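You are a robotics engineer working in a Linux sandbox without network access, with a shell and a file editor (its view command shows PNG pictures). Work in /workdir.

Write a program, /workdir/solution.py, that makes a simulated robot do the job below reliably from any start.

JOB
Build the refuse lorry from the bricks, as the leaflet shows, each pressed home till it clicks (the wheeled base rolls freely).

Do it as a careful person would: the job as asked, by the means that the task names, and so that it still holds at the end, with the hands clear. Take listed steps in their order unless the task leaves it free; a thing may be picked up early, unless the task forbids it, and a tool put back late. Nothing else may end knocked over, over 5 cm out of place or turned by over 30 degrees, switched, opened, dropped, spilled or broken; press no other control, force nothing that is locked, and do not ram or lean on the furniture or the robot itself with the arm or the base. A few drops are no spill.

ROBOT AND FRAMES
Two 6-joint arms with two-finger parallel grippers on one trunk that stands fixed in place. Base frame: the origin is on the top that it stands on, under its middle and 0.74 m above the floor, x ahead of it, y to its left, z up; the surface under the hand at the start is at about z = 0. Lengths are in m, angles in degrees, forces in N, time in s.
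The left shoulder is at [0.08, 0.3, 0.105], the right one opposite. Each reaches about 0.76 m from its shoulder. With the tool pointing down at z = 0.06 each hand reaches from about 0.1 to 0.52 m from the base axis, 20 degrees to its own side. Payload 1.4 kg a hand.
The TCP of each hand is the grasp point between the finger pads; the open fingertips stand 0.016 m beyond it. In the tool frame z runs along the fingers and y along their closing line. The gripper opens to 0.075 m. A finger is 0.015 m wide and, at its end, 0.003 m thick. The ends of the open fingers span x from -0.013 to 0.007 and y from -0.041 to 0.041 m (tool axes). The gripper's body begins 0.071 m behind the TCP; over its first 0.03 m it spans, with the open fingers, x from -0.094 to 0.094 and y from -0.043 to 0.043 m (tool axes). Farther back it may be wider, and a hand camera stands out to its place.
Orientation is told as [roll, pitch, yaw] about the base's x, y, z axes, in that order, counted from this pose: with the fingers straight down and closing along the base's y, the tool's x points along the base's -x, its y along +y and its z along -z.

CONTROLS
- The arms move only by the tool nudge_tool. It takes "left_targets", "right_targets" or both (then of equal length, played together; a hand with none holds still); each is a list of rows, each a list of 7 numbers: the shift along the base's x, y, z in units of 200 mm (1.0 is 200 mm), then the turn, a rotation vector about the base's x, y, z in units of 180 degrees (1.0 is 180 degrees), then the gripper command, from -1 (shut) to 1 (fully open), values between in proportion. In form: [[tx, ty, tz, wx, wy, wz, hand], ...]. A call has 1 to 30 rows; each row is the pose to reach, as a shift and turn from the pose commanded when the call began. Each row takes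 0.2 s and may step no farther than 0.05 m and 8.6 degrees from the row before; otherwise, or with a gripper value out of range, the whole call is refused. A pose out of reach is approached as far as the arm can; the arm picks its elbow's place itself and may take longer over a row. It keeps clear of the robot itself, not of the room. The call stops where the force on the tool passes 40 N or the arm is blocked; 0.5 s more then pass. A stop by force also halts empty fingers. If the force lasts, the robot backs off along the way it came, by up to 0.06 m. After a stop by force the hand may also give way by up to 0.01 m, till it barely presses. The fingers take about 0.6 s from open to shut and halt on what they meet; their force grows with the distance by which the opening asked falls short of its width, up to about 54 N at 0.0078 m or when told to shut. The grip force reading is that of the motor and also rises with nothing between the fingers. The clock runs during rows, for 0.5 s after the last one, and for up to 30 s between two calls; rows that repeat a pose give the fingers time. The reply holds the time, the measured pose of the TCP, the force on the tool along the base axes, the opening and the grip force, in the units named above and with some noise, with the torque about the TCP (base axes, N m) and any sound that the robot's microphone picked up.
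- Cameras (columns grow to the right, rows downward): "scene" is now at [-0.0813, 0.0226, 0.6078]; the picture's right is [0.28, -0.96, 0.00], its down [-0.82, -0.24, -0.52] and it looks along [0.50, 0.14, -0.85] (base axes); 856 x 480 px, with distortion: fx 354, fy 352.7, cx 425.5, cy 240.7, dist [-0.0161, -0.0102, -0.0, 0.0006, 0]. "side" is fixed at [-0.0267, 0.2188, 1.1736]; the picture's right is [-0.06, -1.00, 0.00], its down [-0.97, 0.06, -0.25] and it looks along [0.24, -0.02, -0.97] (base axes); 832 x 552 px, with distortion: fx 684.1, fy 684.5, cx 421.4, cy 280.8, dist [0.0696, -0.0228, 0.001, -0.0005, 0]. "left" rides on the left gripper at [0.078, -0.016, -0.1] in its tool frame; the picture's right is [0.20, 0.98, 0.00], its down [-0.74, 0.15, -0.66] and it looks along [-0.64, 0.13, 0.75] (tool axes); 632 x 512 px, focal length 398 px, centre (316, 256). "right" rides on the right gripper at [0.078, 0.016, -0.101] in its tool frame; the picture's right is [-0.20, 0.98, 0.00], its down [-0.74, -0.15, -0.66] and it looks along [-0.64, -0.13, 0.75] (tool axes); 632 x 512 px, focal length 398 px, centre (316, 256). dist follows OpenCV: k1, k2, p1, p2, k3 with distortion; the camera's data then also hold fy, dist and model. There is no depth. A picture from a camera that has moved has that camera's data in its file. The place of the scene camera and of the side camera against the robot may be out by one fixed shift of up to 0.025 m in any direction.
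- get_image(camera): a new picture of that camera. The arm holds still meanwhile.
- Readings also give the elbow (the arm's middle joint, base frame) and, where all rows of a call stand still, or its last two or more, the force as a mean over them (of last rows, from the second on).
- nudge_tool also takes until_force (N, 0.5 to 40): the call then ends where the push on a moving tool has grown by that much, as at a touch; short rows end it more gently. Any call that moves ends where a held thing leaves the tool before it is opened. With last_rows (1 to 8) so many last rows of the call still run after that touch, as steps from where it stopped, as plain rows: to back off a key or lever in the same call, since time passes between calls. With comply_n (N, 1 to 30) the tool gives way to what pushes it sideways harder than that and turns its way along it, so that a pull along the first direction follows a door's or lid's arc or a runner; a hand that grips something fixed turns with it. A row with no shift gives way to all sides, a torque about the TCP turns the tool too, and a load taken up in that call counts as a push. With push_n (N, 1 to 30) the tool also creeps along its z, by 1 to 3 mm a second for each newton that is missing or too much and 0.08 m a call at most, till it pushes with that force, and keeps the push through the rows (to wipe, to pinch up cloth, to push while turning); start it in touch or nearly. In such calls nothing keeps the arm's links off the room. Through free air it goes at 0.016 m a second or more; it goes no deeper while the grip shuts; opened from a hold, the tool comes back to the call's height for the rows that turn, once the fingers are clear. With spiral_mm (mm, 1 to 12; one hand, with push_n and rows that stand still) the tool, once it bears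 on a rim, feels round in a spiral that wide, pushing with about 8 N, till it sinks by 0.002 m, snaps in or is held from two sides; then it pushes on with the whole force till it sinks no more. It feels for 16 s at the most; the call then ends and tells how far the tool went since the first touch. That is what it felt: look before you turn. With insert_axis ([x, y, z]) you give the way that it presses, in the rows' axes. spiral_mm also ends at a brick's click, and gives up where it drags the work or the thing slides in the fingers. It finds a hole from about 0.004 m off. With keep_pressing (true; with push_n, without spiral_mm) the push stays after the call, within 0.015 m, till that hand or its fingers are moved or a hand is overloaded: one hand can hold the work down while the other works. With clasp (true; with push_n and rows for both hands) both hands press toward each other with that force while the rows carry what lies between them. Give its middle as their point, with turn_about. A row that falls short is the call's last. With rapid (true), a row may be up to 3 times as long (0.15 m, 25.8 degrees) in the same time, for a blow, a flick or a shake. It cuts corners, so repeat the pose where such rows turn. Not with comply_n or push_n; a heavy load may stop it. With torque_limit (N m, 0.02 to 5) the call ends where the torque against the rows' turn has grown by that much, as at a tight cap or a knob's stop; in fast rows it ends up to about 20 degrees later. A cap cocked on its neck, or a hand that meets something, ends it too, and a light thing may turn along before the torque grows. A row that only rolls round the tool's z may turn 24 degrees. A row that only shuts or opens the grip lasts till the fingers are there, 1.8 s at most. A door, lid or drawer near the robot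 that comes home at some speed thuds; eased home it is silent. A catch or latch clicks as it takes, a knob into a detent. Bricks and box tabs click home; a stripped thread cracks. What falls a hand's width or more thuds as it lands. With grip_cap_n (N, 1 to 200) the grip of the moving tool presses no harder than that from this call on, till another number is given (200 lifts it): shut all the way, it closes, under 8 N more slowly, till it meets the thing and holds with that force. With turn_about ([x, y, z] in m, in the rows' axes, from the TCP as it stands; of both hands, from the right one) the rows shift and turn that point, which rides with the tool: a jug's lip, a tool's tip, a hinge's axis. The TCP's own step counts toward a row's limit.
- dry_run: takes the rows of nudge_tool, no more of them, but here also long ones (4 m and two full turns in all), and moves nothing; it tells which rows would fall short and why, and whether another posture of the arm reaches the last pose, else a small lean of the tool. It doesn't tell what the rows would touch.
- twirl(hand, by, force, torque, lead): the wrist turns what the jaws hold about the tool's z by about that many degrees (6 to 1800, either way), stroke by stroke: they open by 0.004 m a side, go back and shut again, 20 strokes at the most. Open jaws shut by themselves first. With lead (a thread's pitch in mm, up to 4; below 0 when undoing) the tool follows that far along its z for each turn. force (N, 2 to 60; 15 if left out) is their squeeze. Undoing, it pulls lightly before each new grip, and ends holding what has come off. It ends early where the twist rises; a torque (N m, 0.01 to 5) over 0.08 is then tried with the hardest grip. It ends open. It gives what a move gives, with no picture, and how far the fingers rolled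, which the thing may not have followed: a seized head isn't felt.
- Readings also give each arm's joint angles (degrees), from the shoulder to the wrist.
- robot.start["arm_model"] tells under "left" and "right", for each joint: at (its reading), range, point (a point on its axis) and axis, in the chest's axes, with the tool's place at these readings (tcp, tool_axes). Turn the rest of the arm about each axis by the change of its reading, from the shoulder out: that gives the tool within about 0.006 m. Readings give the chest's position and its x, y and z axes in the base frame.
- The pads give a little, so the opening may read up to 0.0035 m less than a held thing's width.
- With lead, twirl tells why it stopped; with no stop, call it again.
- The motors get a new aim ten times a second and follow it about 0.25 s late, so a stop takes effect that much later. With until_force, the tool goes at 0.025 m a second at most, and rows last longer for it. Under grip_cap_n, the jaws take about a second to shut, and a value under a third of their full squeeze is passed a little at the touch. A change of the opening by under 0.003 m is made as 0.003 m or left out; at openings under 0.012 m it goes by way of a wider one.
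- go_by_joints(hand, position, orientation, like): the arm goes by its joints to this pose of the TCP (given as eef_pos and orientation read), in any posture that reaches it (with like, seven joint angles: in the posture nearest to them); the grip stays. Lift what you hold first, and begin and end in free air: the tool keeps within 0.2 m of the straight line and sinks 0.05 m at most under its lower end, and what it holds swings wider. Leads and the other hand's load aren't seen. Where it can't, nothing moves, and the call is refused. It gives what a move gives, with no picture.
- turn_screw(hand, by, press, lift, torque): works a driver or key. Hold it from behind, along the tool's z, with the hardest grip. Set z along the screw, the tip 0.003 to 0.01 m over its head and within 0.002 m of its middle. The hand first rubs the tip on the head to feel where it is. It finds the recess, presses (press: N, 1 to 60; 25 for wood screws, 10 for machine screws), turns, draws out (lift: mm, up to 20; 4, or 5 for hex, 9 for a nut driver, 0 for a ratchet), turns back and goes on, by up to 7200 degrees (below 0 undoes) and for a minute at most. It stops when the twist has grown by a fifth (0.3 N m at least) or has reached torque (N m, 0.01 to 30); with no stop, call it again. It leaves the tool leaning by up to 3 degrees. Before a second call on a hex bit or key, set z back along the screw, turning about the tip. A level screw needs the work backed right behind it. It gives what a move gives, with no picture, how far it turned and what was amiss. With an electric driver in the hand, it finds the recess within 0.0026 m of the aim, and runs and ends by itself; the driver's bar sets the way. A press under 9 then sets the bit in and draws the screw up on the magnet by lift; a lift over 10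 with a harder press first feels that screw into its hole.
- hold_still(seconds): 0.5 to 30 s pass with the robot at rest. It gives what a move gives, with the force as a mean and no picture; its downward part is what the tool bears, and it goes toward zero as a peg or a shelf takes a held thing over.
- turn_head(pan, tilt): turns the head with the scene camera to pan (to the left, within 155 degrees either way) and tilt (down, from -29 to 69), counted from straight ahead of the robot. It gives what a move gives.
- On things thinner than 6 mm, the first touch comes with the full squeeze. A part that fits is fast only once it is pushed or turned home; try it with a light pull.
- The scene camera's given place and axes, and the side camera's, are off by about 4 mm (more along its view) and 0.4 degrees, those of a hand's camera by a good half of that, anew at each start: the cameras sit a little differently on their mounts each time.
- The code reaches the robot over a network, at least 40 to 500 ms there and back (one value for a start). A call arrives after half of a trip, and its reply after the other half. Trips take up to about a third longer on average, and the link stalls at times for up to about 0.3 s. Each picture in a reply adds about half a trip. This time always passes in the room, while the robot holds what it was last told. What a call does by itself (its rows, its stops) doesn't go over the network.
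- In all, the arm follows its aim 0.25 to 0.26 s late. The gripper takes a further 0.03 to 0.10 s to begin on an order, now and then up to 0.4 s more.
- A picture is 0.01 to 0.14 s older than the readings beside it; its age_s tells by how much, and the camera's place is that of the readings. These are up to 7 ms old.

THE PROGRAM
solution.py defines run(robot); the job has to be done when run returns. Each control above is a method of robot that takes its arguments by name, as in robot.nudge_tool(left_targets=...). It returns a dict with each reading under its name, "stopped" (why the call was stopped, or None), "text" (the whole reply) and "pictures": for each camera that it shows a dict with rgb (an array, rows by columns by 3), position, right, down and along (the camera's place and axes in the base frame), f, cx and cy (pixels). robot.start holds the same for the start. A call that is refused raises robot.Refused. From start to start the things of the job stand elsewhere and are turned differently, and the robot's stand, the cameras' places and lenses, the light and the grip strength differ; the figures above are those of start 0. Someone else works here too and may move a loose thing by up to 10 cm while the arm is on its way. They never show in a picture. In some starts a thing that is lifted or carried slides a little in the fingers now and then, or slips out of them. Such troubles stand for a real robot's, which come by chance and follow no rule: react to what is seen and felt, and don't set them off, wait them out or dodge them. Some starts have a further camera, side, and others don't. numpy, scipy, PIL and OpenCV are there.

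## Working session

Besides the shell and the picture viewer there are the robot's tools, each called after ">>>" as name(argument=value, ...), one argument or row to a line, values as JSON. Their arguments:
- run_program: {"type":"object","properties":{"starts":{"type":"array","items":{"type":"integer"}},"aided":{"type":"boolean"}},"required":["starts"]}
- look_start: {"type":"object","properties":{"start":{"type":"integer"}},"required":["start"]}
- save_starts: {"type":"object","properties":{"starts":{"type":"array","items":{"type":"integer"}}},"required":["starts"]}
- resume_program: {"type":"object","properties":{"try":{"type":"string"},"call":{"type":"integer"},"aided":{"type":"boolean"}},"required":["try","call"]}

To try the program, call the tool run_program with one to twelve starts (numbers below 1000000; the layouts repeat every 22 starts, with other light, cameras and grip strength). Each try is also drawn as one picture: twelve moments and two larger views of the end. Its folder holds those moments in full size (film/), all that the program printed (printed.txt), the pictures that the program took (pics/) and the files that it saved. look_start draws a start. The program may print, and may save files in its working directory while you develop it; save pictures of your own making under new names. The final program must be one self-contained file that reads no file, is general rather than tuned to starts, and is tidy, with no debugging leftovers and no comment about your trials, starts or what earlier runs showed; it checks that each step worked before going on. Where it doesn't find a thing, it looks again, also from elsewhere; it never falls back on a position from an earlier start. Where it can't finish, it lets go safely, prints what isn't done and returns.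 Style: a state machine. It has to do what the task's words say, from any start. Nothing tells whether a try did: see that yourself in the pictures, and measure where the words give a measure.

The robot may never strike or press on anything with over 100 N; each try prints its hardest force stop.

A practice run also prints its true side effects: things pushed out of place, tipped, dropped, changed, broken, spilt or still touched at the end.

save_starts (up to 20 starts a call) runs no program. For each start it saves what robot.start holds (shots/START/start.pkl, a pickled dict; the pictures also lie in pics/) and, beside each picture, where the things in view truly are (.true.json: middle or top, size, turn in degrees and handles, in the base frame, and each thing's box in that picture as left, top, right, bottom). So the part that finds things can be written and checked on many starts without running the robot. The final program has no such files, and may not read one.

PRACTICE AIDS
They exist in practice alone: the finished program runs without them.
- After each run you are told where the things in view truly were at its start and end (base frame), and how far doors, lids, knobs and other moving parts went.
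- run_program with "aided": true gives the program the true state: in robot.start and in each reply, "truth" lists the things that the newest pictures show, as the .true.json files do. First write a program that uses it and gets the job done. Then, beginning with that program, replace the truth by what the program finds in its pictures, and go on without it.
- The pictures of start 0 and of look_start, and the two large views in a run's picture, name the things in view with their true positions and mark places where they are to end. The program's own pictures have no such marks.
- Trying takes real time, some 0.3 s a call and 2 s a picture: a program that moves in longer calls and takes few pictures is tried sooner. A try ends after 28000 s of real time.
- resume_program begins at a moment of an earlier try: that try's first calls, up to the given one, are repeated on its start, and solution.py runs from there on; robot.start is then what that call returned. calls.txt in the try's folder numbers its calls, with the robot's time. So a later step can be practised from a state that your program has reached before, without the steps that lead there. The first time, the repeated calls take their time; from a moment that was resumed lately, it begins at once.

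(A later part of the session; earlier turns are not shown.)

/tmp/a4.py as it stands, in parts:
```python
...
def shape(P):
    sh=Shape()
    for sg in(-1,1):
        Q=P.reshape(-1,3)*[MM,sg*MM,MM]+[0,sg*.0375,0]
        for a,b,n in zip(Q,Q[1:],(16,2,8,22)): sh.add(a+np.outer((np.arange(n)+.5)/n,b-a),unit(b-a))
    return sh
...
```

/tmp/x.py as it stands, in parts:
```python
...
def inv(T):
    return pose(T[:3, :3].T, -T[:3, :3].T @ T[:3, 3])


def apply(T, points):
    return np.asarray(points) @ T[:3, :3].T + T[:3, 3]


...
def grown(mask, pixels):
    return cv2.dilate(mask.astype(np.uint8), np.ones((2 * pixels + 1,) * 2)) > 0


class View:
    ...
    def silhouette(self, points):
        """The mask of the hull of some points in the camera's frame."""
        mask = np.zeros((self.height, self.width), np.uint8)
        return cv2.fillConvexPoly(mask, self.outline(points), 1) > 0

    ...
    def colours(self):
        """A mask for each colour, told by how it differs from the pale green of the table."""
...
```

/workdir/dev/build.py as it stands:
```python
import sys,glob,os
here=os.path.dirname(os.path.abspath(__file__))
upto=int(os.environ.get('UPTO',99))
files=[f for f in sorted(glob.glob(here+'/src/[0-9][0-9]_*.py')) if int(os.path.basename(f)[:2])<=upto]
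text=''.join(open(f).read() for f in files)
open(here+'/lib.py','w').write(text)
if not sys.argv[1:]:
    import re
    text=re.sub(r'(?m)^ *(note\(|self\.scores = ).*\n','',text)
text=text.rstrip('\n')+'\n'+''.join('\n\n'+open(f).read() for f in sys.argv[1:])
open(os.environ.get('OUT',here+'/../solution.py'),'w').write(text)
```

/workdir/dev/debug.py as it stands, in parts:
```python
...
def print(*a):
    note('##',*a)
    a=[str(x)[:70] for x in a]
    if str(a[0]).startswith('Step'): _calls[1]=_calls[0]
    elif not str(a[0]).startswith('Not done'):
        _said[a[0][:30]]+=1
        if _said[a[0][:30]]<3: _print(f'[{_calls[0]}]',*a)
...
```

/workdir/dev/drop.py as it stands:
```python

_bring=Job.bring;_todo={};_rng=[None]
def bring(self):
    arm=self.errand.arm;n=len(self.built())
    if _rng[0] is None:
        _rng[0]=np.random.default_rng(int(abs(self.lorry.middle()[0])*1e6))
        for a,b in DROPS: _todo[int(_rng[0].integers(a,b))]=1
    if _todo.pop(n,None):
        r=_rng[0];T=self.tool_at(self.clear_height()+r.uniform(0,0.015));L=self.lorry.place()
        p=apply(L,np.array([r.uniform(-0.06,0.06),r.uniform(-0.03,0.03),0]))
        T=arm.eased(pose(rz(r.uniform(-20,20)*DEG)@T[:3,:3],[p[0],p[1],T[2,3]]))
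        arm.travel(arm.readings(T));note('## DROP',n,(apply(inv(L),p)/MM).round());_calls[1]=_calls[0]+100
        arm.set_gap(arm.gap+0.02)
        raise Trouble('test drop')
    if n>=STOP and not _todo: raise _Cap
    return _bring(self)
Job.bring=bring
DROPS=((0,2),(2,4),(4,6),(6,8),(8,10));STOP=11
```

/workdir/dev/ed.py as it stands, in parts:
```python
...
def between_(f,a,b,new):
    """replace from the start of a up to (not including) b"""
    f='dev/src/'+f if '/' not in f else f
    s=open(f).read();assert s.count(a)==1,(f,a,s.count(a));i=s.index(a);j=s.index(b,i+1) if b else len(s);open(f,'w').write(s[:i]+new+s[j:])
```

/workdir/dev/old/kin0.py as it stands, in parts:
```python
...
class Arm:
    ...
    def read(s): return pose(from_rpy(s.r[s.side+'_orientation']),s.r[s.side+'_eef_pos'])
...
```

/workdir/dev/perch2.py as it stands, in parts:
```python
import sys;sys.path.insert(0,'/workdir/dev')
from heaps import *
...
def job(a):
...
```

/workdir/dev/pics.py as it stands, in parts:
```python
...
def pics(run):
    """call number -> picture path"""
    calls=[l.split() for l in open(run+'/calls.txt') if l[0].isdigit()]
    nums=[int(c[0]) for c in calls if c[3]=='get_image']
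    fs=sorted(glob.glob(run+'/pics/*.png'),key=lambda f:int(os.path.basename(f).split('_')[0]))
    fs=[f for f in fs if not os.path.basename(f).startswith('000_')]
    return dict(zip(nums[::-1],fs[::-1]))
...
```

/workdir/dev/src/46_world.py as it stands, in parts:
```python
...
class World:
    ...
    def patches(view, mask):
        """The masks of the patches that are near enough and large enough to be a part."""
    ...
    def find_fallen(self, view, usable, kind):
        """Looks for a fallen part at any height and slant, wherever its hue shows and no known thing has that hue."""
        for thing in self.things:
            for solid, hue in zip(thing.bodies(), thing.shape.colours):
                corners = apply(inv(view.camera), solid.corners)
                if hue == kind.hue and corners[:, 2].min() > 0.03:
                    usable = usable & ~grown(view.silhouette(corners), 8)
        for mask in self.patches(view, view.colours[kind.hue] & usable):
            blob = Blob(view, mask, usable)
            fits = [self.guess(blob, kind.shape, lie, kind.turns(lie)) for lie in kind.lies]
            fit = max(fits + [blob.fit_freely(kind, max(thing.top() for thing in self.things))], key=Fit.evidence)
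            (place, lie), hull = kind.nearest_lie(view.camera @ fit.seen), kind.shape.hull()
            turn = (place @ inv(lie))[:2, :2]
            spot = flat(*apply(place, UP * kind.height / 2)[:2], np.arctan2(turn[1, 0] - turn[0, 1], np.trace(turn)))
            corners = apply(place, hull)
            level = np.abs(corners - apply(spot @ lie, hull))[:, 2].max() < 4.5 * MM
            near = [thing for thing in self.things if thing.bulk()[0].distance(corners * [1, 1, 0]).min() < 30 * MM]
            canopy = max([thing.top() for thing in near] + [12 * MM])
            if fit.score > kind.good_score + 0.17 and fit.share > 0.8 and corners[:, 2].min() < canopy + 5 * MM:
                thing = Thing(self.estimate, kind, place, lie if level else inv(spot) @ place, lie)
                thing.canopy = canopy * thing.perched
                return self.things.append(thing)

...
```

```bash
cd /workdir; export OMP_NUM_THREADS=1; python3 dev/perch2.py l > /tmp/before.txt 2>&1; cat > /tmp/e.py <<'E'
import sys;sys.path.insert(0,'/workdir/dev')
from ed import *
between_('46_world.py',"        for thing in self.things:\n            for solid, hue in zip(thing.bodies()","        for mask in self.patches(view, view.colours[kind.hue] & usable):","""        alike = np.zeros_like(usable)
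        bodies = [body for thing in self.things for body in zip(thing.bodies(), thing.shape.colours)]
        for solid, hue in sorted(bodies, key=lambda body: body[0].corners[:, 2].max()):
            corners = apply(inv(view.camera), solid.corners)
            if corners[:, 2].min() > 0.03:
                alike[view.silhouette(corners)] = hue == kind.hue
        usable = usable & ~grown(alike, 8)
""")
E
python3 /tmp/e.py; OUT=/tmp/x.py python3 dev/build.py; python3 dev/perch2.py l > /tmp/after.txt 2>&1; diff /tmp/before.txt /tmp/after.txt | cut -c1-150; wc -l /tmp/after.txt
cat > /tmp/a.py <<'E'
import sys;sys.path.insert(0,'/workdir/dev')
from perch2 import *
for run,n in (('055_start242',522),('055_start251',404)):
    c=max(k for k in (int(f.split('_')[-1][:-4]) for f in glob.glob(f'runs/{run}/state_*')) if k<=n);P=PP.pics('runs/'+run)
    print(job((0,dict(run=run,call=c,kind='white plate',on='lorry',looks=[k for k in sorted(P) if c<k<=c+60][:12]))))
E
python3 /tmp/a.py; python3 dev/pics.py runs/055_start251 403 425 1 4 0.5
```

```text
2c2
< 1 white plate on lorry5: ------- gone []
---
> 1 white plate on lorry5: PPPpppp gone [] z 55 lean 1 left  w 0.064 tilt 1 roll -1 tips 57 0s
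19 /tmp/after.txt
0 white plate on lorry: PPPPPP------ gone ['wheeled b']
0 white plate on lorry: PPPPppppPP-- gone ['wheeled b']
```

View /workdir/dev/t.png

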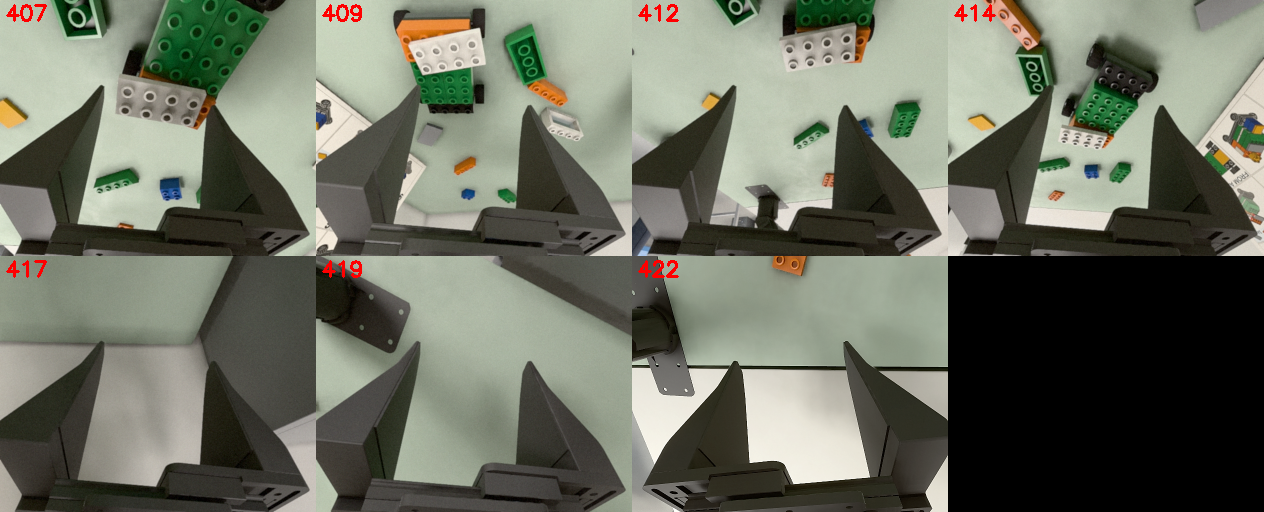

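```bash
cd /workdir; tail -n 8 dev/drop.py; python3 dev/build.py dev/debug.py dev/drop.py
```

```text
        T=arm.eased(pose(rz(r.uniform(-20,20)*DEG)@T[:3,:3],[p[0],p[1],T[2,3]]))
        arm.travel(arm.readings(T));note('## DROP',n,(apply(inv(L),p)/MM).round());_calls[1]=_calls[0]+100
        arm.set_gap(arm.gap+0.02)
        raise Trouble('test drop')
    if n>=STOP and not _todo: raise _Cap
    return _bring(self)
Job.bring=bring
DROPS=((0,2),(2,4),(4,6),(6,8),(8,10));STOP=11
```

>>> run_program(
  starts=[260,261,262,263,264,265,266,267],
  aided=true,
)

```text
start 260: the program ran to its end; ended at 1993 s after 1133 calls; force stops 0; side effects: none; picture: runs/061_start260/film.png
truly, at the start (base frame, m): dark grey wheeled base middle [0.258, 0.106, 0.018], turned 115.0 degrees; green two-by-four brick middle [0.353, 0.358, 0.012], turned 131.0 degrees; green two-by-four brick middle [-0.022, -0.115, 0.012], turned 139.0 degrees; black two-by-four building plate middle [0.183, -0.287, 0.005], turned -24.0 degrees; black two-by-four building plate middle [0.268, -0.167, 0.005], turned 85.0 degrees; orange two-by-four brick middle [0.351, -0.027, 0.012], turned 41.0 degrees; white two-by-four building plate middle [0.365, 0.266, 0.005], turned -180.0 degrees; white two-by-four building plate middle [0.196, 0.316, 0.005], turned -155.0 degrees; green two-by-four brick middle [0.472, 0.498, 0.012], turned 48.0 degrees; green two-by-four brick middle [0.122, 0.057, 0.012], turned -173.0 degrees; green two-by-four sloped brick middle [0.105, -0.137, 0.012], turned 128.0 degrees; green two-by-four brick middle [0.461, -0.24, 0.012], turned 34.0 degrees; orange one-by-four brick middle [0.266, 0.481, 0.012], turned -43.0 degrees; orange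 one-by-four brick middle [0.375, 0.13, 0.012], turned 68.0 degrees; white one-by-four window frame middle [0.432, 0.368, 0.021], turned 99.0 degrees; grey two-by-four building tile middle [0.505, 0.385, 0.003], turned -106.0 degrees
truly, at the end (base frame, m): dark grey wheeled base middle [0.303, 0.127, 0.018], turned 53.0 degrees; green two-by-four brick middle [0.29, 0.136, 0.044], turned 53.0 degrees; green two-by-four brick middle [-0.053, -0.124, 0.012], turned 139.0 degrees; black two-by-four building plate middle [0.274, 0.088, 0.037], turned -37.0 degrees; black two-by-four building plate middle [0.332, 0.165, 0.037], turned -37.0 degrees; orange two-by-four brick middle [0.274, 0.088, 0.05], turned 143.0 degrees; white two-by-four building plate middle [0.312, 0.14, 0.057], turned 143.0 degrees; white two-by-four building plate middle [0.293, 0.114, 0.057], turned 143.0 degrees; green two-by-four brick middle [0.316, 0.117, 0.044], turned -127.0 degrees; green two-by-four brick middle [0.29, 0.136, 0.069], turned -127.0 degrees; green two-by-four sloped brick middle [0.313, 0.14, 0.089], turned 53.0 degrees; green two-by-four brick middle [0.316, 0.117, 0.069], turned 53.0 degrees; orange one-by-four brick middle [0.266, 0.481, 0.012], turned -43.0 degrees; orange one-by-four brick middle [0.145, -0.011, 0.012], turned 15.0 degrees; white one-by-four window frame middle [0.432, 0.368, 0.021], turned 99.0 degrees; grey two-by-four building tile middle [0.505, 0.385, 0.003], turned -106.0 degrees
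[125] bring: test drop
[126] The green 2x4 brick has fallen.
[234] reach: the right arm has no free way
[242] descend: the black plate is not where it was
[253] reach: the right arm has no free way
[259] reach: the black plate is not where it was
[330] reach: the black plate is not where it was
[457] descend: the right arm fell short: out of reach
[461] recover: the right arm fell short: out of reach
[464] recover: the right arm fell short: out of reach
[514] bring: test drop
[515] The black plate has fallen.
[622] The white plate has fallen.
[802] The green 2x4 brick has fallen.
[883] put_down: the left arm fell short: stopped in row 27 (left hand): the 
[893] descend: the green 2x4 brick is not where it was
[899] reach: the green 2x4 brick is not where it was
[908] reach: the green 2x4 brick is not where it was
[1039] choose_part: no hand can get at the green 2x4 brick
[1048] choose_part: no hand can get at the green 2x4 brick
placed 10 clicks 10 calls 1133 cpu 167

start 261: the program ran to its end; ended at 2665 s after 1266 calls; force stops 0; side effects: none; picture: runs/061_start261/film.png
truly, at the start (base frame, m): dark grey wheeled base middle [0.32, -0.024, 0.018], turned 33.0 degrees; green two-by-four brick middle [0.289, 0.303, 0.012], turned -103.0 degrees; green two-by-four brick middle [0.178, -0.036, 0.012], turned 139.0 degrees; black two-by-four building plate middle [0.231, -0.302, 0.005], turned -87.0 degrees; black two-by-four building plate middle [0.433, -0.273, 0.005], turned 92.0 degrees; orange two-by-four brick middle [0.115, -0.477, 0.012], turned -121.0 degrees; white two-by-four building plate middle [0.189, 0.05, 0.005], turned -179.0 degrees; white two-by-four building plate middle [0.216, 0.184, 0.005], turned 88.0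 degrees; green two-by-four brick middle [0.168, 0.258, 0.012], turned 10.0 degrees; green two-by-four brick middle [0.404, 0.153, 0.012], turned -172.0 degrees; green two-by-four sloped brick middle [0.146, -0.263, 0.012], turned 161.0 degrees; green two-by-four brick middle [0.302, -0.507, 0.012], turned 38.0 degrees; orange one-by-four brick middle [0.536, 0.258, 0.012], turned 17.0 degrees; orange one-by-four brick middle [0.434, 0.079, 0.012], turned -166.0 degrees; white one-by-four window frame middle [0.394, 0.284, 0.021], turned -69.0 degrees; grey two-by-four building tile middle [0.073, 0.113, 0.003], turned 62.0 degrees
truly, at the end (base frame, m): dark grey wheeled base middle [0.339, -0.187, 0.018], turned -54.0 degrees; green two-by-four brick middle [0.289, 0.303, 0.012], turned -103.0 degrees; green two-by-four brick middle [0.326, -0.197, 0.044], turned 126.0 degrees; black two-by-four building plate middle [0.311, -0.149, 0.037], turned -144.0 degrees; black two-by-four building plate middle [0.367, -0.226, 0.037], turned -144.0 degrees; orange two-by-four brick middle [0.367, -0.226, 0.05], turned 36.0 degrees; white two-by-four building plate middle [0.349, -0.2, 0.057], turned 36.0 degrees; white two-by-four building plate middle [0.33, -0.175, 0.057], turned -144.0 degrees; green two-by-four brick middle [0.352, -0.178, 0.069], turned -54.0 degrees; green two-by-four brick middle [0.326, -0.197, 0.069], turned 126.0 degrees; green two-by-four sloped brick middle [0.34, -0.188, 0.092], turned 126.0 degrees; green two-by-four brick middle [0.352, -0.178, 0.044], turned 126.0 degrees; orange one-by-four brick middle [0.536, 0.258, 0.012], turned 17.0 degrees; orange one-by-four brick middle [0.434, 0.079, 0.012], turned -166.0 degrees; white one-by-four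 window frame middle [0.394, 0.284, 0.021], turned -69.0 degrees; grey two-by-four building tile middle [0.073, 0.113, 0.003], turned 62.0 degrees
[92] bring: test drop
[93] The green 2x4 brick has fallen.
[171] bring: test drop
[172] The black plate has fallen.
[393] reach: the black plate is not where it was
[488] The orange 2x4 brick has fallen.
[540] descend: the orange 2x4 brick is not where it was
[550] reach: the orange 2x4 brick is not where it was
[690] The white plate has fallen.
[802] put_down: the left arm fell short: stopped in row 4 (left hand): the h
[803] The green 2x4 brick has fallen.
[847] put_down: there is no room for the green sloped brick
[868] The green sloped brick has fallen.
[884] descend: the wheeled base is not where it was
CAP
placed 9 clicks 9 calls 1267 cpu 142

start 262: the program ran to its end; ended at 2391 s after 1227 calls; force stops 0; side effects: lorry is still touched; picture: runs/061_start262/film.png
truly, at the start (base frame, m): dark grey wheeled base middle [0.397, 0.307, 0.018], turned 150.0 degrees; green two-by-four brick middle [0.259, 0.398, 0.012], turned 81.0 degrees; green two-by-four brick middle [0.439, 0.169, 0.012], turned 121.0 degrees; black two-by-four building plate middle [0.333, 0.115, 0.005], turned -74.0 degrees; black two-by-four building plate middle [0.108, 0.0, 0.005], turned 127.0 degrees; orange two-by-four brick middle [0.387, -0.253, 0.012], turned -103.0 degrees; white two-by-four building plate middle [0.212, 0.564, 0.005], turned -48.0 degrees; white two-by-four building plate middle [0.487, 0.437, 0.005], turned -85.0 degrees; green two-by-four brick middle [0.482, 0.691, 0.012], turned -89.0 degrees; green two-by-four brick middle [0.162, 0.447, 0.012], turned 0.0 degrees; green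 two-by-four sloped brick middle [0.447, 0.059, 0.012], turned -172.0 degrees; green two-by-four brick middle [0.332, -0.003, 0.012], turned 148.0 degrees; orange one-by-four brick middle [0.15, 0.655, 0.012], turned 89.0 degrees; orange one-by-four brick middle [0.491, 0.556, 0.012], turned -72.0 degrees; white one-by-four window frame middle [0.352, 0.531, 0.021], turned -64.0 degrees; grey two-by-four building tile middle [0.171, 0.282, 0.003], turned 168.0 degrees
truly, at the end (base frame, m): dark grey wheeled base middle [0.371, 0.295, 0.018], turned 102.0 degrees; green two-by-four brick middle [0.387, 0.298, 0.069], turned -78.0 degrees; green two-by-four brick middle [0.355, 0.291, 0.044], turned 102.0 degrees; black two-by-four building plate middle [0.361, 0.342, 0.037], turned 12.0 degrees; black two-by-four building plate middle [0.381, 0.248, 0.037], turned -168.0 degrees; orange two-by-four brick middle [0.381, 0.248, 0.05], turned 12.0 degrees; white two-by-four building plate middle [0.374, 0.279, 0.057], turned -168.0 degrees; white two-by-four building plate middle [0.368, 0.31, 0.057], turned 12.0 degrees; green two-by-four brick middle [0.374, 0.279, 0.089], turned -168.0 degrees; green two-by-four brick middle [0.355, 0.291, 0.069], turned -78.0 degrees; green two-by-four sloped brick middle [0.368, 0.31, 0.089], turned 102.0 degrees; green two-by-four brick middle [0.387, 0.298, 0.044], turned -78.0 degrees; orange one-by-four brick middle [0.151, 0.653, 0.069], turned 89.0 degrees; orange one-by-four brick middle [0.491, 0.556, 0.012], turned -72.0 degrees; white one-by-four window frame middle [0.352, 0.531, 0.021], turned -64.0 degrees; grey two-by-four building tile middle [0.171, 0.282, 0.003], turned 168.0 degrees
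[132] bring: test drop
[133] The green 2x4 brick has fallen.
[177] descend: the black plate is not where it was
[191] bring: test drop
[192] The black plate has fallen.
[437] bring: the left arm fell short: stopped in row 15 (left hand): the hel
[438] The orange 2x4 brick has fallen.
[535] The white plate has fallen.
[834] The green sloped brick has fallen.
[844] reach: the green sloped brick is not where it was
[990] descend: the way to the wheeled base is no longer free
[995] reach: the green sloped brick is not where it was
[1041] choose_part: no hand can get at the green 2x4 brick
[1154] descend: the fingers did not get down beside the green 2x4 brick
[1165] descend: the fingers did not get down beside the green 2x4 brick
CAP
placed 11 clicks 11 calls 1227 cpu 160

start 263: the program ran to its end; ended at 1736 s after 1000 calls; force stops 0; side effects: lorry is still touched; picture: runs/061_start263/film.png
truly, at the start (base frame, m): dark grey wheeled base middle [0.412, 0.217, 0.018], turned -106.0 degrees; green two-by-four brick middle [0.46, 0.343, 0.012], turned -69.0 degrees; green two-by-four brick middle [0.224, -0.185, 0.012], turned -103.0 degrees; black two-by-four building plate middle [0.514, 0.187, 0.005], turned -85.0 degrees; black two-by-four building plate middle [0.21, 0.125, 0.005], turned 136.0 degrees; orange two-by-four brick middle [0.481, -0.001, 0.012], turned 98.0 degrees; white two-by-four building plate middle [0.627, 0.633, 0.005], turned 164.0 degrees; white two-by-four building plate middle [0.299, 0.34, 0.005], turned -44.0 degrees; green two-by-four brick middle [0.402, 0.712, 0.012], turned 18.0 degrees; green two-by-four brick middle [0.501, 0.526, 0.012], turned 51.0 degrees; green two-by-four sloped brick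 middle [0.381, -0.155, 0.012], turned 171.0 degrees; green two-by-four brick middle [0.378, 0.037, 0.012], turned 60.0 degrees; orange one-by-four brick middle [0.427, 0.464, 0.012], turned -71.0 degrees; orange one-by-four brick middle [0.275, 0.213, 0.012], turned 63.0 degrees; white one-by-four window frame middle [0.323, 0.729, 0.021], turned 121.0 degrees; grey two-by-four building tile middle [0.276, 0.425, 0.003], turned -35.0 degrees
truly, at the end (base frame, m): dark grey wheeled base middle [0.406, 0.339, 0.018], turned -94.0 degrees; green two-by-four brick middle [0.39, 0.34, 0.044], turned -94.0 degrees; green two-by-four brick middle [0.405, 0.323, 0.089], turned -4.0 degrees; black two-by-four building plate middle [0.403, 0.292, 0.037], turned -4.0 degrees; black two-by-four building plate middle [0.409, 0.387, 0.037], turned -4.0 degrees; orange two-by-four brick middle [0.403, 0.292, 0.05], turned 176.0 degrees; white two-by-four building plate middle [0.407, 0.355, 0.057], turned 176.0 degrees; white two-by-four building plate middle [0.405, 0.323, 0.057], turned 176.0 degrees; green two-by-four brick middle [0.422, 0.338, 0.069], turned -94.0 degrees; green two-by-four brick middle [0.39, 0.34, 0.069], turned -94.0 degrees; green two-by-four sloped brick middle [0.407, 0.355, 0.089], turned 86.0 degrees; green two-by-four brick middle [0.422, 0.338, 0.044], turned 86.0 degrees; orange one-by-four brick middle [0.427, 0.464, 0.012], turned -71.0 degrees; orange one-by-four brick middle [0.276, 0.21, 0.071], turned 62.0 degrees; white one-by-four window frame middle [0.323, 0.729, 0.021], turned 121.0 degrees; grey two-by-four building tile middle [0.276, 0.425, 0.003], turned -35.0 degrees
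[113] bring: test drop
[114] The green 2x4 brick has fallen.
[133] reach: the green 2x4 brick is not where it was
[144] reach: the green 2x4 brick is not where it was
[221] bring: test drop
[222] The black plate has fallen.
[296] tip_out: the left arm fell short: stopped in row 5 (left hand): the he
[297] The wheeled base has fallen.
[491] The orange 2x4 brick has fallen.
[566] bring: the left arm fell short: stopped in row 10 (left hand): the hel
[567] The white plate has fallen.
[628] descend: the fingers did not get down beside the white plate
[660] The white plate has fallen.
[791] The green 2x4 brick has fallen.
[907] bring: the left arm fell short: stopped in row 26 (left hand): the hel
[908] The green sloped brick has fallen.
CAP
placed 11 clicks 11 calls 1000 cpu 110

start 264: the program ran to its end; ended at 3111 s after 1405 calls; force stops 1, the hardest at 40 N; side effects: none; picture: runs/061_start264/film.png
truly, at the start (base frame, m): dark grey wheeled base middle [0.351, 0.19, 0.018], turned 114.0 degrees; green two-by-four brick middle [0.255, 0.603, 0.012], turned -91.0 degrees; green two-by-four brick middle [0.35, 0.018, 0.012], turned -77.0 degrees; black two-by-four building plate middle [0.113, -0.093, 0.005], turned 135.0 degrees; black two-by-four building plate middle [0.42, -0.242, 0.005], turned 108.0 degrees; orange two-by-four brick middle [0.206, 0.135, 0.012], turned 98.0 degrees; white two-by-four building plate middle [0.195, 0.364, 0.005], turned -78.0 degrees; white two-by-four building plate middle [0.387, 0.694, 0.005], turned 111.0 degrees; green two-by-four brick middle [0.462, 0.745, 0.012], turned 119.0 degrees; green two-by-four brick middle [0.476, 0.385, 0.012], turned 104.0 degrees; green two-by-four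 sloped brick middle [0.48, 0.112, 0.012], turned -131.0 degrees; green two-by-four brick middle [0.07, 0.169, 0.012], turned 23.0 degrees; orange one-by-four brick middle [0.496, 0.55, 0.012], turned 103.0 degrees; orange one-by-four brick middle [0.127, 0.642, 0.012], turned -109.0 degrees; white one-by-four window frame middle [0.322, 0.515, 0.021], turned -163.0 degrees; grey two-by-four building tile middle [0.493, 0.196, 0.003], turned 122.0 degrees
truly, at the end (base frame, m): dark grey wheeled base middle [0.37, 0.207, 0.018], turned -16.0 degrees; green two-by-four brick middle [0.365, 0.192, 0.044], turned 164.0 degrees; green two-by-four brick middle [0.374, 0.223, 0.044], turned 164.0 degrees; black two-by-four building plate middle [0.324, 0.22, 0.037], turned 74.0 degrees; black two-by-four building plate middle [0.416, 0.194, 0.037], turned -106.0 degrees; orange two-by-four brick middle [0.324, 0.22, 0.05], turned 74.0 degrees; white two-by-four building plate middle [0.354, 0.212, 0.057], turned -106.0 degrees; white two-by-four building plate middle [0.385, 0.203, 0.057], turned -106.0 degrees; green two-by-four brick middle [0.365, 0.192, 0.069], turned -16.0 degrees; green two-by-four brick middle [0.374, 0.223, 0.069], turned 164.0 degrees; green two-by-four sloped brick middle [0.384, 0.203, 0.093], turned -16.0 degrees; green two-by-four brick middle [0.07, 0.169, 0.012], turned 23.0 degrees; orange one-by-four brick middle [0.496, 0.55, 0.012], turned 103.0 degrees; orange one-by-four brick middle [0.127, 0.642, 0.012], turned -109.0 degrees; white one-by-four window frame middle [0.039, 0.61, 0.021], turned -176.0 degrees; grey two-by-four building tile middle [0.369, 0.387, 0.003], turned -164.0 degrees
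[84] bring: test drop
[85] The green 2x4 brick has fallen.
[170] put_down: there is no room for the black plate
[193] bring: test drop
[194] The black plate has fallen.
[255] grip: the fingers closed to 73 mm on the wheeled base
[269] descend: the fingers did not get down beside the wheeled base
[564] The orange 2x4 brick has fallen.
[702] reach: the wheeled base is not where it was
[886] The green 2x4 brick has fallen.
[948] descend: the fingers did not get down beside the green 2x4 brick
[1007] The green sloped brick has fallen.
[1021] reach: the wheeled base is not where it was
[1049] descend: the wheeled base is not where it was
[1269] search: not found: green sloped brick
[1377] tip_out: there is no room to tilt the lorry
CAP
placed 9 clicks 9 calls 1406 cpu 214

start 265: the program ran to its end; ended at 1901 s after 942 calls; force stops 0; side effects: lorry is still touched; picture: runs/061_start265/film.png
truly, at the start (base frame, m): dark grey wheeled base middle [0.312, 0.204, 0.018], turned -79.0 degrees; green two-by-four brick middle [0.472, 0.394, 0.012], turned 81.0 degrees; green two-by-four brick middle [0.368, -0.266, 0.012], turned -136.0 degrees; black two-by-four building plate middle [0.497, -0.07, 0.005], turned 36.0 degrees; black two-by-four building plate middle [0.334, -0.006, 0.005], turned 175.0 degrees; orange two-by-four brick middle [0.439, 0.04, 0.012], turned -11.0 degrees; white two-by-four building plate middle [0.66, 0.659, 0.005], turned 67.0 degrees; white two-by-four building plate middle [0.321, 0.693, 0.005], turned 170.0 degrees; green two-by-four brick middle [0.416, 0.67, 0.012], turned 62.0 degrees; green two-by-four brick middle [0.189, 0.637, 0.012], turned -4.0 degrees; green two-by-four sloped brick middle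 [0.223, -0.148, 0.012], turned 93.0 degrees; green two-by-four brick middle [0.131, -0.052, 0.012], turned -127.0 degrees; orange one-by-four brick middle [0.184, 0.358, 0.012], turned -43.0 degrees; orange one-by-four brick middle [0.58, 0.57, 0.012], turned -118.0 degrees; white one-by-four window frame middle [0.409, 0.34, 0.021], turned -120.0 degrees; grey two-by-four building tile middle [0.28, 0.382, 0.003], turned 155.0 degrees
truly, at the end (base frame, m): dark grey wheeled base middle [0.323, 0.167, 0.018], turned -115.0 degrees; green two-by-four brick middle [0.337, 0.16, 0.044], turned 65.0 degrees; green two-by-four brick middle [0.316, 0.152, 0.089], turned -25.0 degrees; black two-by-four building plate middle [0.303, 0.123, 0.037], turned -25.0 degrees; black two-by-four building plate middle [0.343, 0.211, 0.037], turned -25.0 degrees; orange two-by-four brick middle [0.303, 0.123, 0.05], turned 155.0 degrees; white two-by-four building plate middle [0.329, 0.181, 0.057], turned -25.0 degrees; white two-by-four building plate middle [0.316, 0.152, 0.057], turned -25.0 degrees; green two-by-four brick middle [0.337, 0.16, 0.069], turned -115.0 degrees; green two-by-four brick middle [0.308, 0.174, 0.044], turned -115.0 degrees; green two-by-four sloped brick middle [0.329, 0.181, 0.089], turned 65.0 degrees; green two-by-four brick middle [0.308, 0.174, 0.069], turned -115.0 degrees; orange one-by-four brick middle [0.336, 0.449, 0.071], turned 28.0 degrees; orange one-by-four brick middle [0.58, 0.57, 0.012], turned -118.0 degrees; white one-by-four window frame middle [0.409, 0.34, 0.021], turned -120.0 degrees; grey two-by-four building tile middle [0.28, 0.382, 0.003], turned 155.0 degrees
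[89] bring: test drop
[90] The green 2x4 brick has fallen.
[194] bring: test drop
[195] The black plate has fallen.
[306] The orange 2x4 brick has fallen.
[361] descend: the white plate is not where it was
[447] The white plate has fallen.
[618] The green sloped brick has fallen.
[668] descend: the fingers did not get down beside the wheeled base
[678] descend: the way to the wheeled base is no longer free
[687] drag: the green sloped brick is not where it was
[725] drag: the green sloped brick is not where it was
[916] reach: the left arm has no free way
CAP
placed 11 clicks 11 calls 942 cpu 107

start 266: the program ran to its end; ended at 1308 s after 801 calls; force stops 0; side effects: lorry is still touched; picture: runs/061_start266/film.png
truly, at the start (base frame, m): dark grey wheeled base middle [0.397, 0.287, 0.018], turned 26.0 degrees; green two-by-four brick middle [0.421, 0.443, 0.012], turned -129.0 degrees; green two-by-four brick middle [0.197, 0.075, 0.012], turned -141.0 degrees; black two-by-four building plate middle [0.313, -0.247, 0.005], turned -27.0 degrees; black two-by-four building plate middle [0.22, -0.031, 0.005], turned 110.0 degrees; orange two-by-four brick middle [0.448, 0.048, 0.012], turned -118.0 degrees; white two-by-four building plate middle [0.154, 0.594, 0.005], turned -69.0 degrees; white two-by-four building plate middle [0.288, 0.623, 0.005], turned 170.0 degrees; green two-by-four brick middle [0.427, 0.581, 0.012], turned 167.0 degrees; green two-by-four brick middle [0.129, 0.674, 0.012], turned 168.0 degrees; green two-by-four sloped brick middle [0.389, 0.163, 0.012], turned 105.0 degrees; green two-by-four brick middle [0.057, -0.093, 0.012], turned -72.0 degrees; orange one-by-four brick middle [0.298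, 0.471, 0.012], turned -141.0 degrees; orange one-by-four brick middle [0.601, 0.555, 0.012], turned -51.0 degrees; white one-by-four window frame middle [0.422, 0.753, 0.021], turned -137.0 degrees; grey two-by-four building tile middle [0.449, 0.661, 0.003], turned -81.0 degrees
truly, at the end (base frame, m): dark grey wheeled base middle [0.375, 0.299, 0.018], turned 92.0 degrees; green two-by-four brick middle [0.359, 0.298, 0.044], turned 92.0 degrees; green two-by-four brick middle [0.359, 0.298, 0.069], turned 91.0 degrees; black two-by-four building plate middle [0.376, 0.251, 0.037], turned 2.0 degrees; black two-by-four building plate middle [0.373, 0.347, 0.037], turned 2.0 degrees; orange two-by-four brick middle [0.376, 0.251, 0.05], turned -178.0 degrees; white two-by-four building plate middle [0.374, 0.315, 0.057], turned 2.0 degrees; white two-by-four building plate middle [0.375, 0.283, 0.057], turned 2.0 degrees; green two-by-four brick middle [0.391, 0.299, 0.069], turned 92.0 degrees; green two-by-four brick middle [0.391, 0.299, 0.044], turned 92.0 degrees; green two-by-four sloped brick middle [0.374, 0.315, 0.089], turned 91.0 degrees; green two-by-four brick middle [0.375, 0.283, 0.089], turned -178.0 degrees; orange one-by-four brick middle [0.296, 0.47, 0.072], turned -141.0 degrees; orange one-by-four brick middle [0.601, 0.555, 0.012], turned -51.0 degrees; white one-by-four window frame middle [0.422, 0.753, 0.021], turned -137.0 degrees; grey two-by-four building tile middle [0.449, 0.661, 0.003], turned -81.0 degrees
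[139] bring: test drop
[140] The green 2x4 brick has fallen.
[204] bring: test drop
[205] The black plate has fallen.
[233] descend: the way to the wheeled base is no longer free
[371] The orange 2x4 brick has fallen.
[536] The green 2x4 brick has fallen.
[631] The green sloped brick has fallen.
[751] reach: the right arm has no free way
CAP
placed 11 clicks 11 calls 801 cpu 79

start 267: the program ran to its end; ended at 2115 s after 1014 calls; force stops 0; side effects: lorry is still touched; picture: runs/061_start267/film.png
truly, at the start (base frame, m): dark grey wheeled base middle [0.338, 0.219, 0.018], turned 156.0 degrees; green two-by-four brick middle [0.278, 0.4, 0.012], turned 142.0 degrees; green two-by-four brick middle [0.321, -0.02, 0.012], turned -172.0 degrees; black two-by-four building plate middle [0.161, -0.142, 0.005], turned -177.0 degrees; black two-by-four building plate middle [0.398, 0.056, 0.005], turned 168.0 degrees; orange two-by-four brick middle [0.25, -0.117, 0.012], turned 105.0 degrees; white two-by-four building plate middle [0.254, 0.542, 0.005], turned -111.0 degrees; white two-by-four building plate middle [0.141, 0.41, 0.005], turned 4.0 degrees; green two-by-four brick middle [0.175, 0.667, 0.012], turned 179.0 degrees; green two-by-four brick middle [0.162, 0.245, 0.012], turned -62.0 degrees; green two-by-four sloped brick middle [0.181, 0.129, 0.012], turned -19.0 degrees; green two-by-four brick middle [0.1, 0.143, 0.012], turned 104.0 degrees; orange one-by-four brick middle [0.346, 0.492, 0.012], turned 178.0 degrees; orange one-by-four brick middle [0.152, 0.489, 0.012], turned -10.0 degrees; white one-by-four window frame middle [0.537, 0.47, 0.021], turned -94.0 degrees; grey two-by-four building tile middle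 [0.475, 0.597, 0.003], turned 45.0 degrees
truly, at the end (base frame, m): dark grey wheeled base middle [0.341, 0.212, 0.018], turned 72.0 degrees; green two-by-four brick middle [0.326, 0.217, 0.044], turned 72.0 degrees; green two-by-four brick middle [0.356, 0.207, 0.044], turned -108.0 degrees; black two-by-four building plate middle [0.326, 0.167, 0.037], turned -18.0 degrees; black two-by-four building plate middle [0.356, 0.258, 0.037], turned -18.0 degrees; orange two-by-four brick middle [0.326, 0.167, 0.05], turned 162.0 degrees; white two-by-four building plate middle [0.346, 0.227, 0.057], turned 162.0 degrees; white two-by-four building plate middle [0.336, 0.197, 0.057], turned 162.0 degrees; green two-by-four brick middle [0.336, 0.197, 0.089], turned 162.0 degrees; green two-by-four brick middle [0.356, 0.207, 0.069], turned 72.0 degrees; green two-by-four sloped brick middle [0.346, 0.227, 0.089], turned 72.0 degrees; green two-by-four brick middle [0.326, 0.217, 0.069], turned -108.0 degrees; orange one-by-four brick middle [0.346, 0.495, 0.068], turned 179.0 degrees; orange one-by-four brick middle [0.152, 0.489, 0.012], turned -10.0 degrees; white one-by-four window frame middle [0.537, 0.47, 0.021], turned -94.0 degrees; grey two-by-four building tile middle [0.475, 0.597, 0.003], turned 45.0 degrees
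[80] bring: test drop
[81] The green 2x4 brick has fallen.
[87] reach: the green 2x4 brick is not where it was
[136] reach: the left arm has no free way
[247] bring: test drop
[248] The black plate has fallen.
[339] reach: the left arm has no free way
[357] The white plate has fallen.
[502] The white plate has fallen.
[804] reach: the green 2x4 brick is not where it was
[904] The green sloped brick has fallen.
CAP
placed 11 clicks 11 calls 1014 cpu 84
```

```bash
cd /workdir && ls && ls dev dev/src && wc -l dev/src/*.py && cat dev/build.py
```

```text
dev
pics
runs
shots
solution.py
start0
dev:
bench.py
bench2.py
brief.sh
build.py
casts.py
clicks.py
debug.py
draw.py
drop.py
drop2.py
ed.py
exp1.py
exp2.py
exp3.py
exp_blue.py
exp_collect.py
exp_links.py
exp_rooms.py
exp_self.py
exp_self_fit.py
exp_shade.py
exp_stock.py
exph.py
hard.py
heap.py
heaps.py
insp.py
lib.py
lost.py
m0.png
m1.png
m2.png
m3.png
old
pair.py
perch.py
perch2.py
pics.py
presses.py
replay.py
res.py
resumed.py
rooms.pkl
rooms2.py
rooms3.py
searches.py
self.pkl
shade.pkl
solution_028.py
solution_030.py
solution_034.py
solution_039.py
solution_040.py
src
src_034
src_039
src_040
src_046
src_048
src_049
src_052
src_055
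src_058
src_060
state.py
story.sh
sweep.pkl
t.png
t2.png
util.py
views.pkl
why.py

dev/src:
10_geometry.py
20_parts.py
30_vision.py
40_kinematics.py
44_room.py
46_world.py
50_arm.py
60_search.py
70_plans.py
80_job.py
   151 dev/src/10_geometry.py
   225 dev/src/20_parts.py
   210 dev/src/30_vision.py
   213 dev/src/40_kinematics.py
   101 dev/src/44_room.py
   412 dev/src/46_world.py
   436 dev/src/50_arm.py
    65 dev/src/60_search.py
   316 dev/src/70_plans.py
   618 dev/src/80_job.py
  2747 total
import sys,glob,os
here=os.path.dirname(os.path.abspath(__file__))
upto=int(os.environ.get('UPTO',99))
files=[f for f in sorted(glob.glob(here+'/src/[0-9][0-9]_*.py')) if int(os.path.basename(f)[:2])<=upto]
text=''.join(open(f).read() for f in files)
open(here+'/lib.py','w').write(text)
if not sys.argv[1:]:
    import re
    text=re.sub(r'(?m)^ *(note\(|self\.scores = ).*\n','',text)
text=text.rstrip('\n')+'\n'+''.join('\n\n'+open(f).read() for f in sys.argv[1:])
open(os.environ.get('OUT',here+'/../solution.py'),'w').write(text)
```

```bash
cd /workdir && python3 dev/build.py && cp -r dev/src dev/src_061 && python3 -m py_compile solution.py && wc solution.py && awk 'length>120' solution.py | wc -l; awk '{ if (length>m) m=length } END {print m}' solution.py; grep -n "note\|scores\|open(\|pickle\|truth\|debug\|trial\|run 0\|start [0-9]" solution.py | head -20; python3 -c "import pyflakes" 2>&1; cat > /tmp/unused.py <<'E'
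import ast,re,collections
src=open('/workdir/solution.py').read()
t=ast.parse(src)
names=collections.Counter()
for n in ast.walk(t):
    if isinstance(n,ast.Name) and isinstance(n.ctx,ast.Load): names[n.id]+=1
    if isinstance(n,ast.Attribute) and isinstance(n.ctx,ast.Load): names[n.attr]+=1
defs=[]
for n in ast.walk(t):
    if isinstance(n,(ast.FunctionDef,ast.ClassDef)): defs.append((n.name,n.lineno))
    if isinstance(n,ast.Attribute) and isinstance(n.ctx,ast.Store): defs.append((n.attr,n.lineno))
    if isinstance(n,(ast.Import,ast.ImportFrom)):
        for a in n.names: defs.append(((a.asname or a.name).split('.')[0],n.lineno))
for b in [t]+[n for n in ast.walk(t) if isinstance(n,ast.ClassDef)]:
    for n in b.body:
        if isinstance(n,ast.Assign):
            for x in n.targets:
                for y in ast.walk(x):
                    if isinstance(y,ast.Name): defs.append((y.id,n.lineno))
print([d for d in defs if not names[d[0]] and not d[0].startswith('__')])
# unused locals and args
for f in ast.walk(t):
    if isinstance(f,ast.FunctionDef):
        loads={n.id for n in ast.walk(f) if isinstance(n,ast.Name) and isinstance(n.ctx,ast.Load)}
        stores={n.id for n in ast.walk(f) if isinstance(n,ast.Name) and isinstance(n.ctx,ast.Store)}
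        args={a.arg for a in f.args.args}
        u=(stores|args)-loads-{'_','self','cls'}
        if u: print(f.name,f.lineno,u)
E
python3 /tmp/unused.py
```

```text
  2726  16805 136822 solution.py
27
131
860:    def is_open(self, points, margin=0.0):
1137:        usable = (near & self.room.is_open(ground, 2 * MM)).repeat(4, 0).repeat(4, 1)[:view.height, :view.width]
1217:        self.unseen[near & self.room.is_open(self.cells, 8 * MM)] = 1.0
1943:        cells = self.world.cells[self.world.room.is_open(self.world.cells, 50 * MM)]
2088:        spots = [spot for spot in spots if self.world.room.is_open(apply(spot, corners), 30 * MM).all()]
2174:        world.unseen = np.where(bare, 0.15, 1.0) * world.room.is_open(world.cells, 8 * MM)
2622:        def is_open(spot):
2627:        return [spot for slot in self.built()[::-1] for spot in slot.thumb_poses() if is_open(spot)]
Traceback (most recent call last):
  File "<string>", line 1, in <module>
    import pyflakes
ModuleNotFoundError: No module named 'pyflakes'
[]
```

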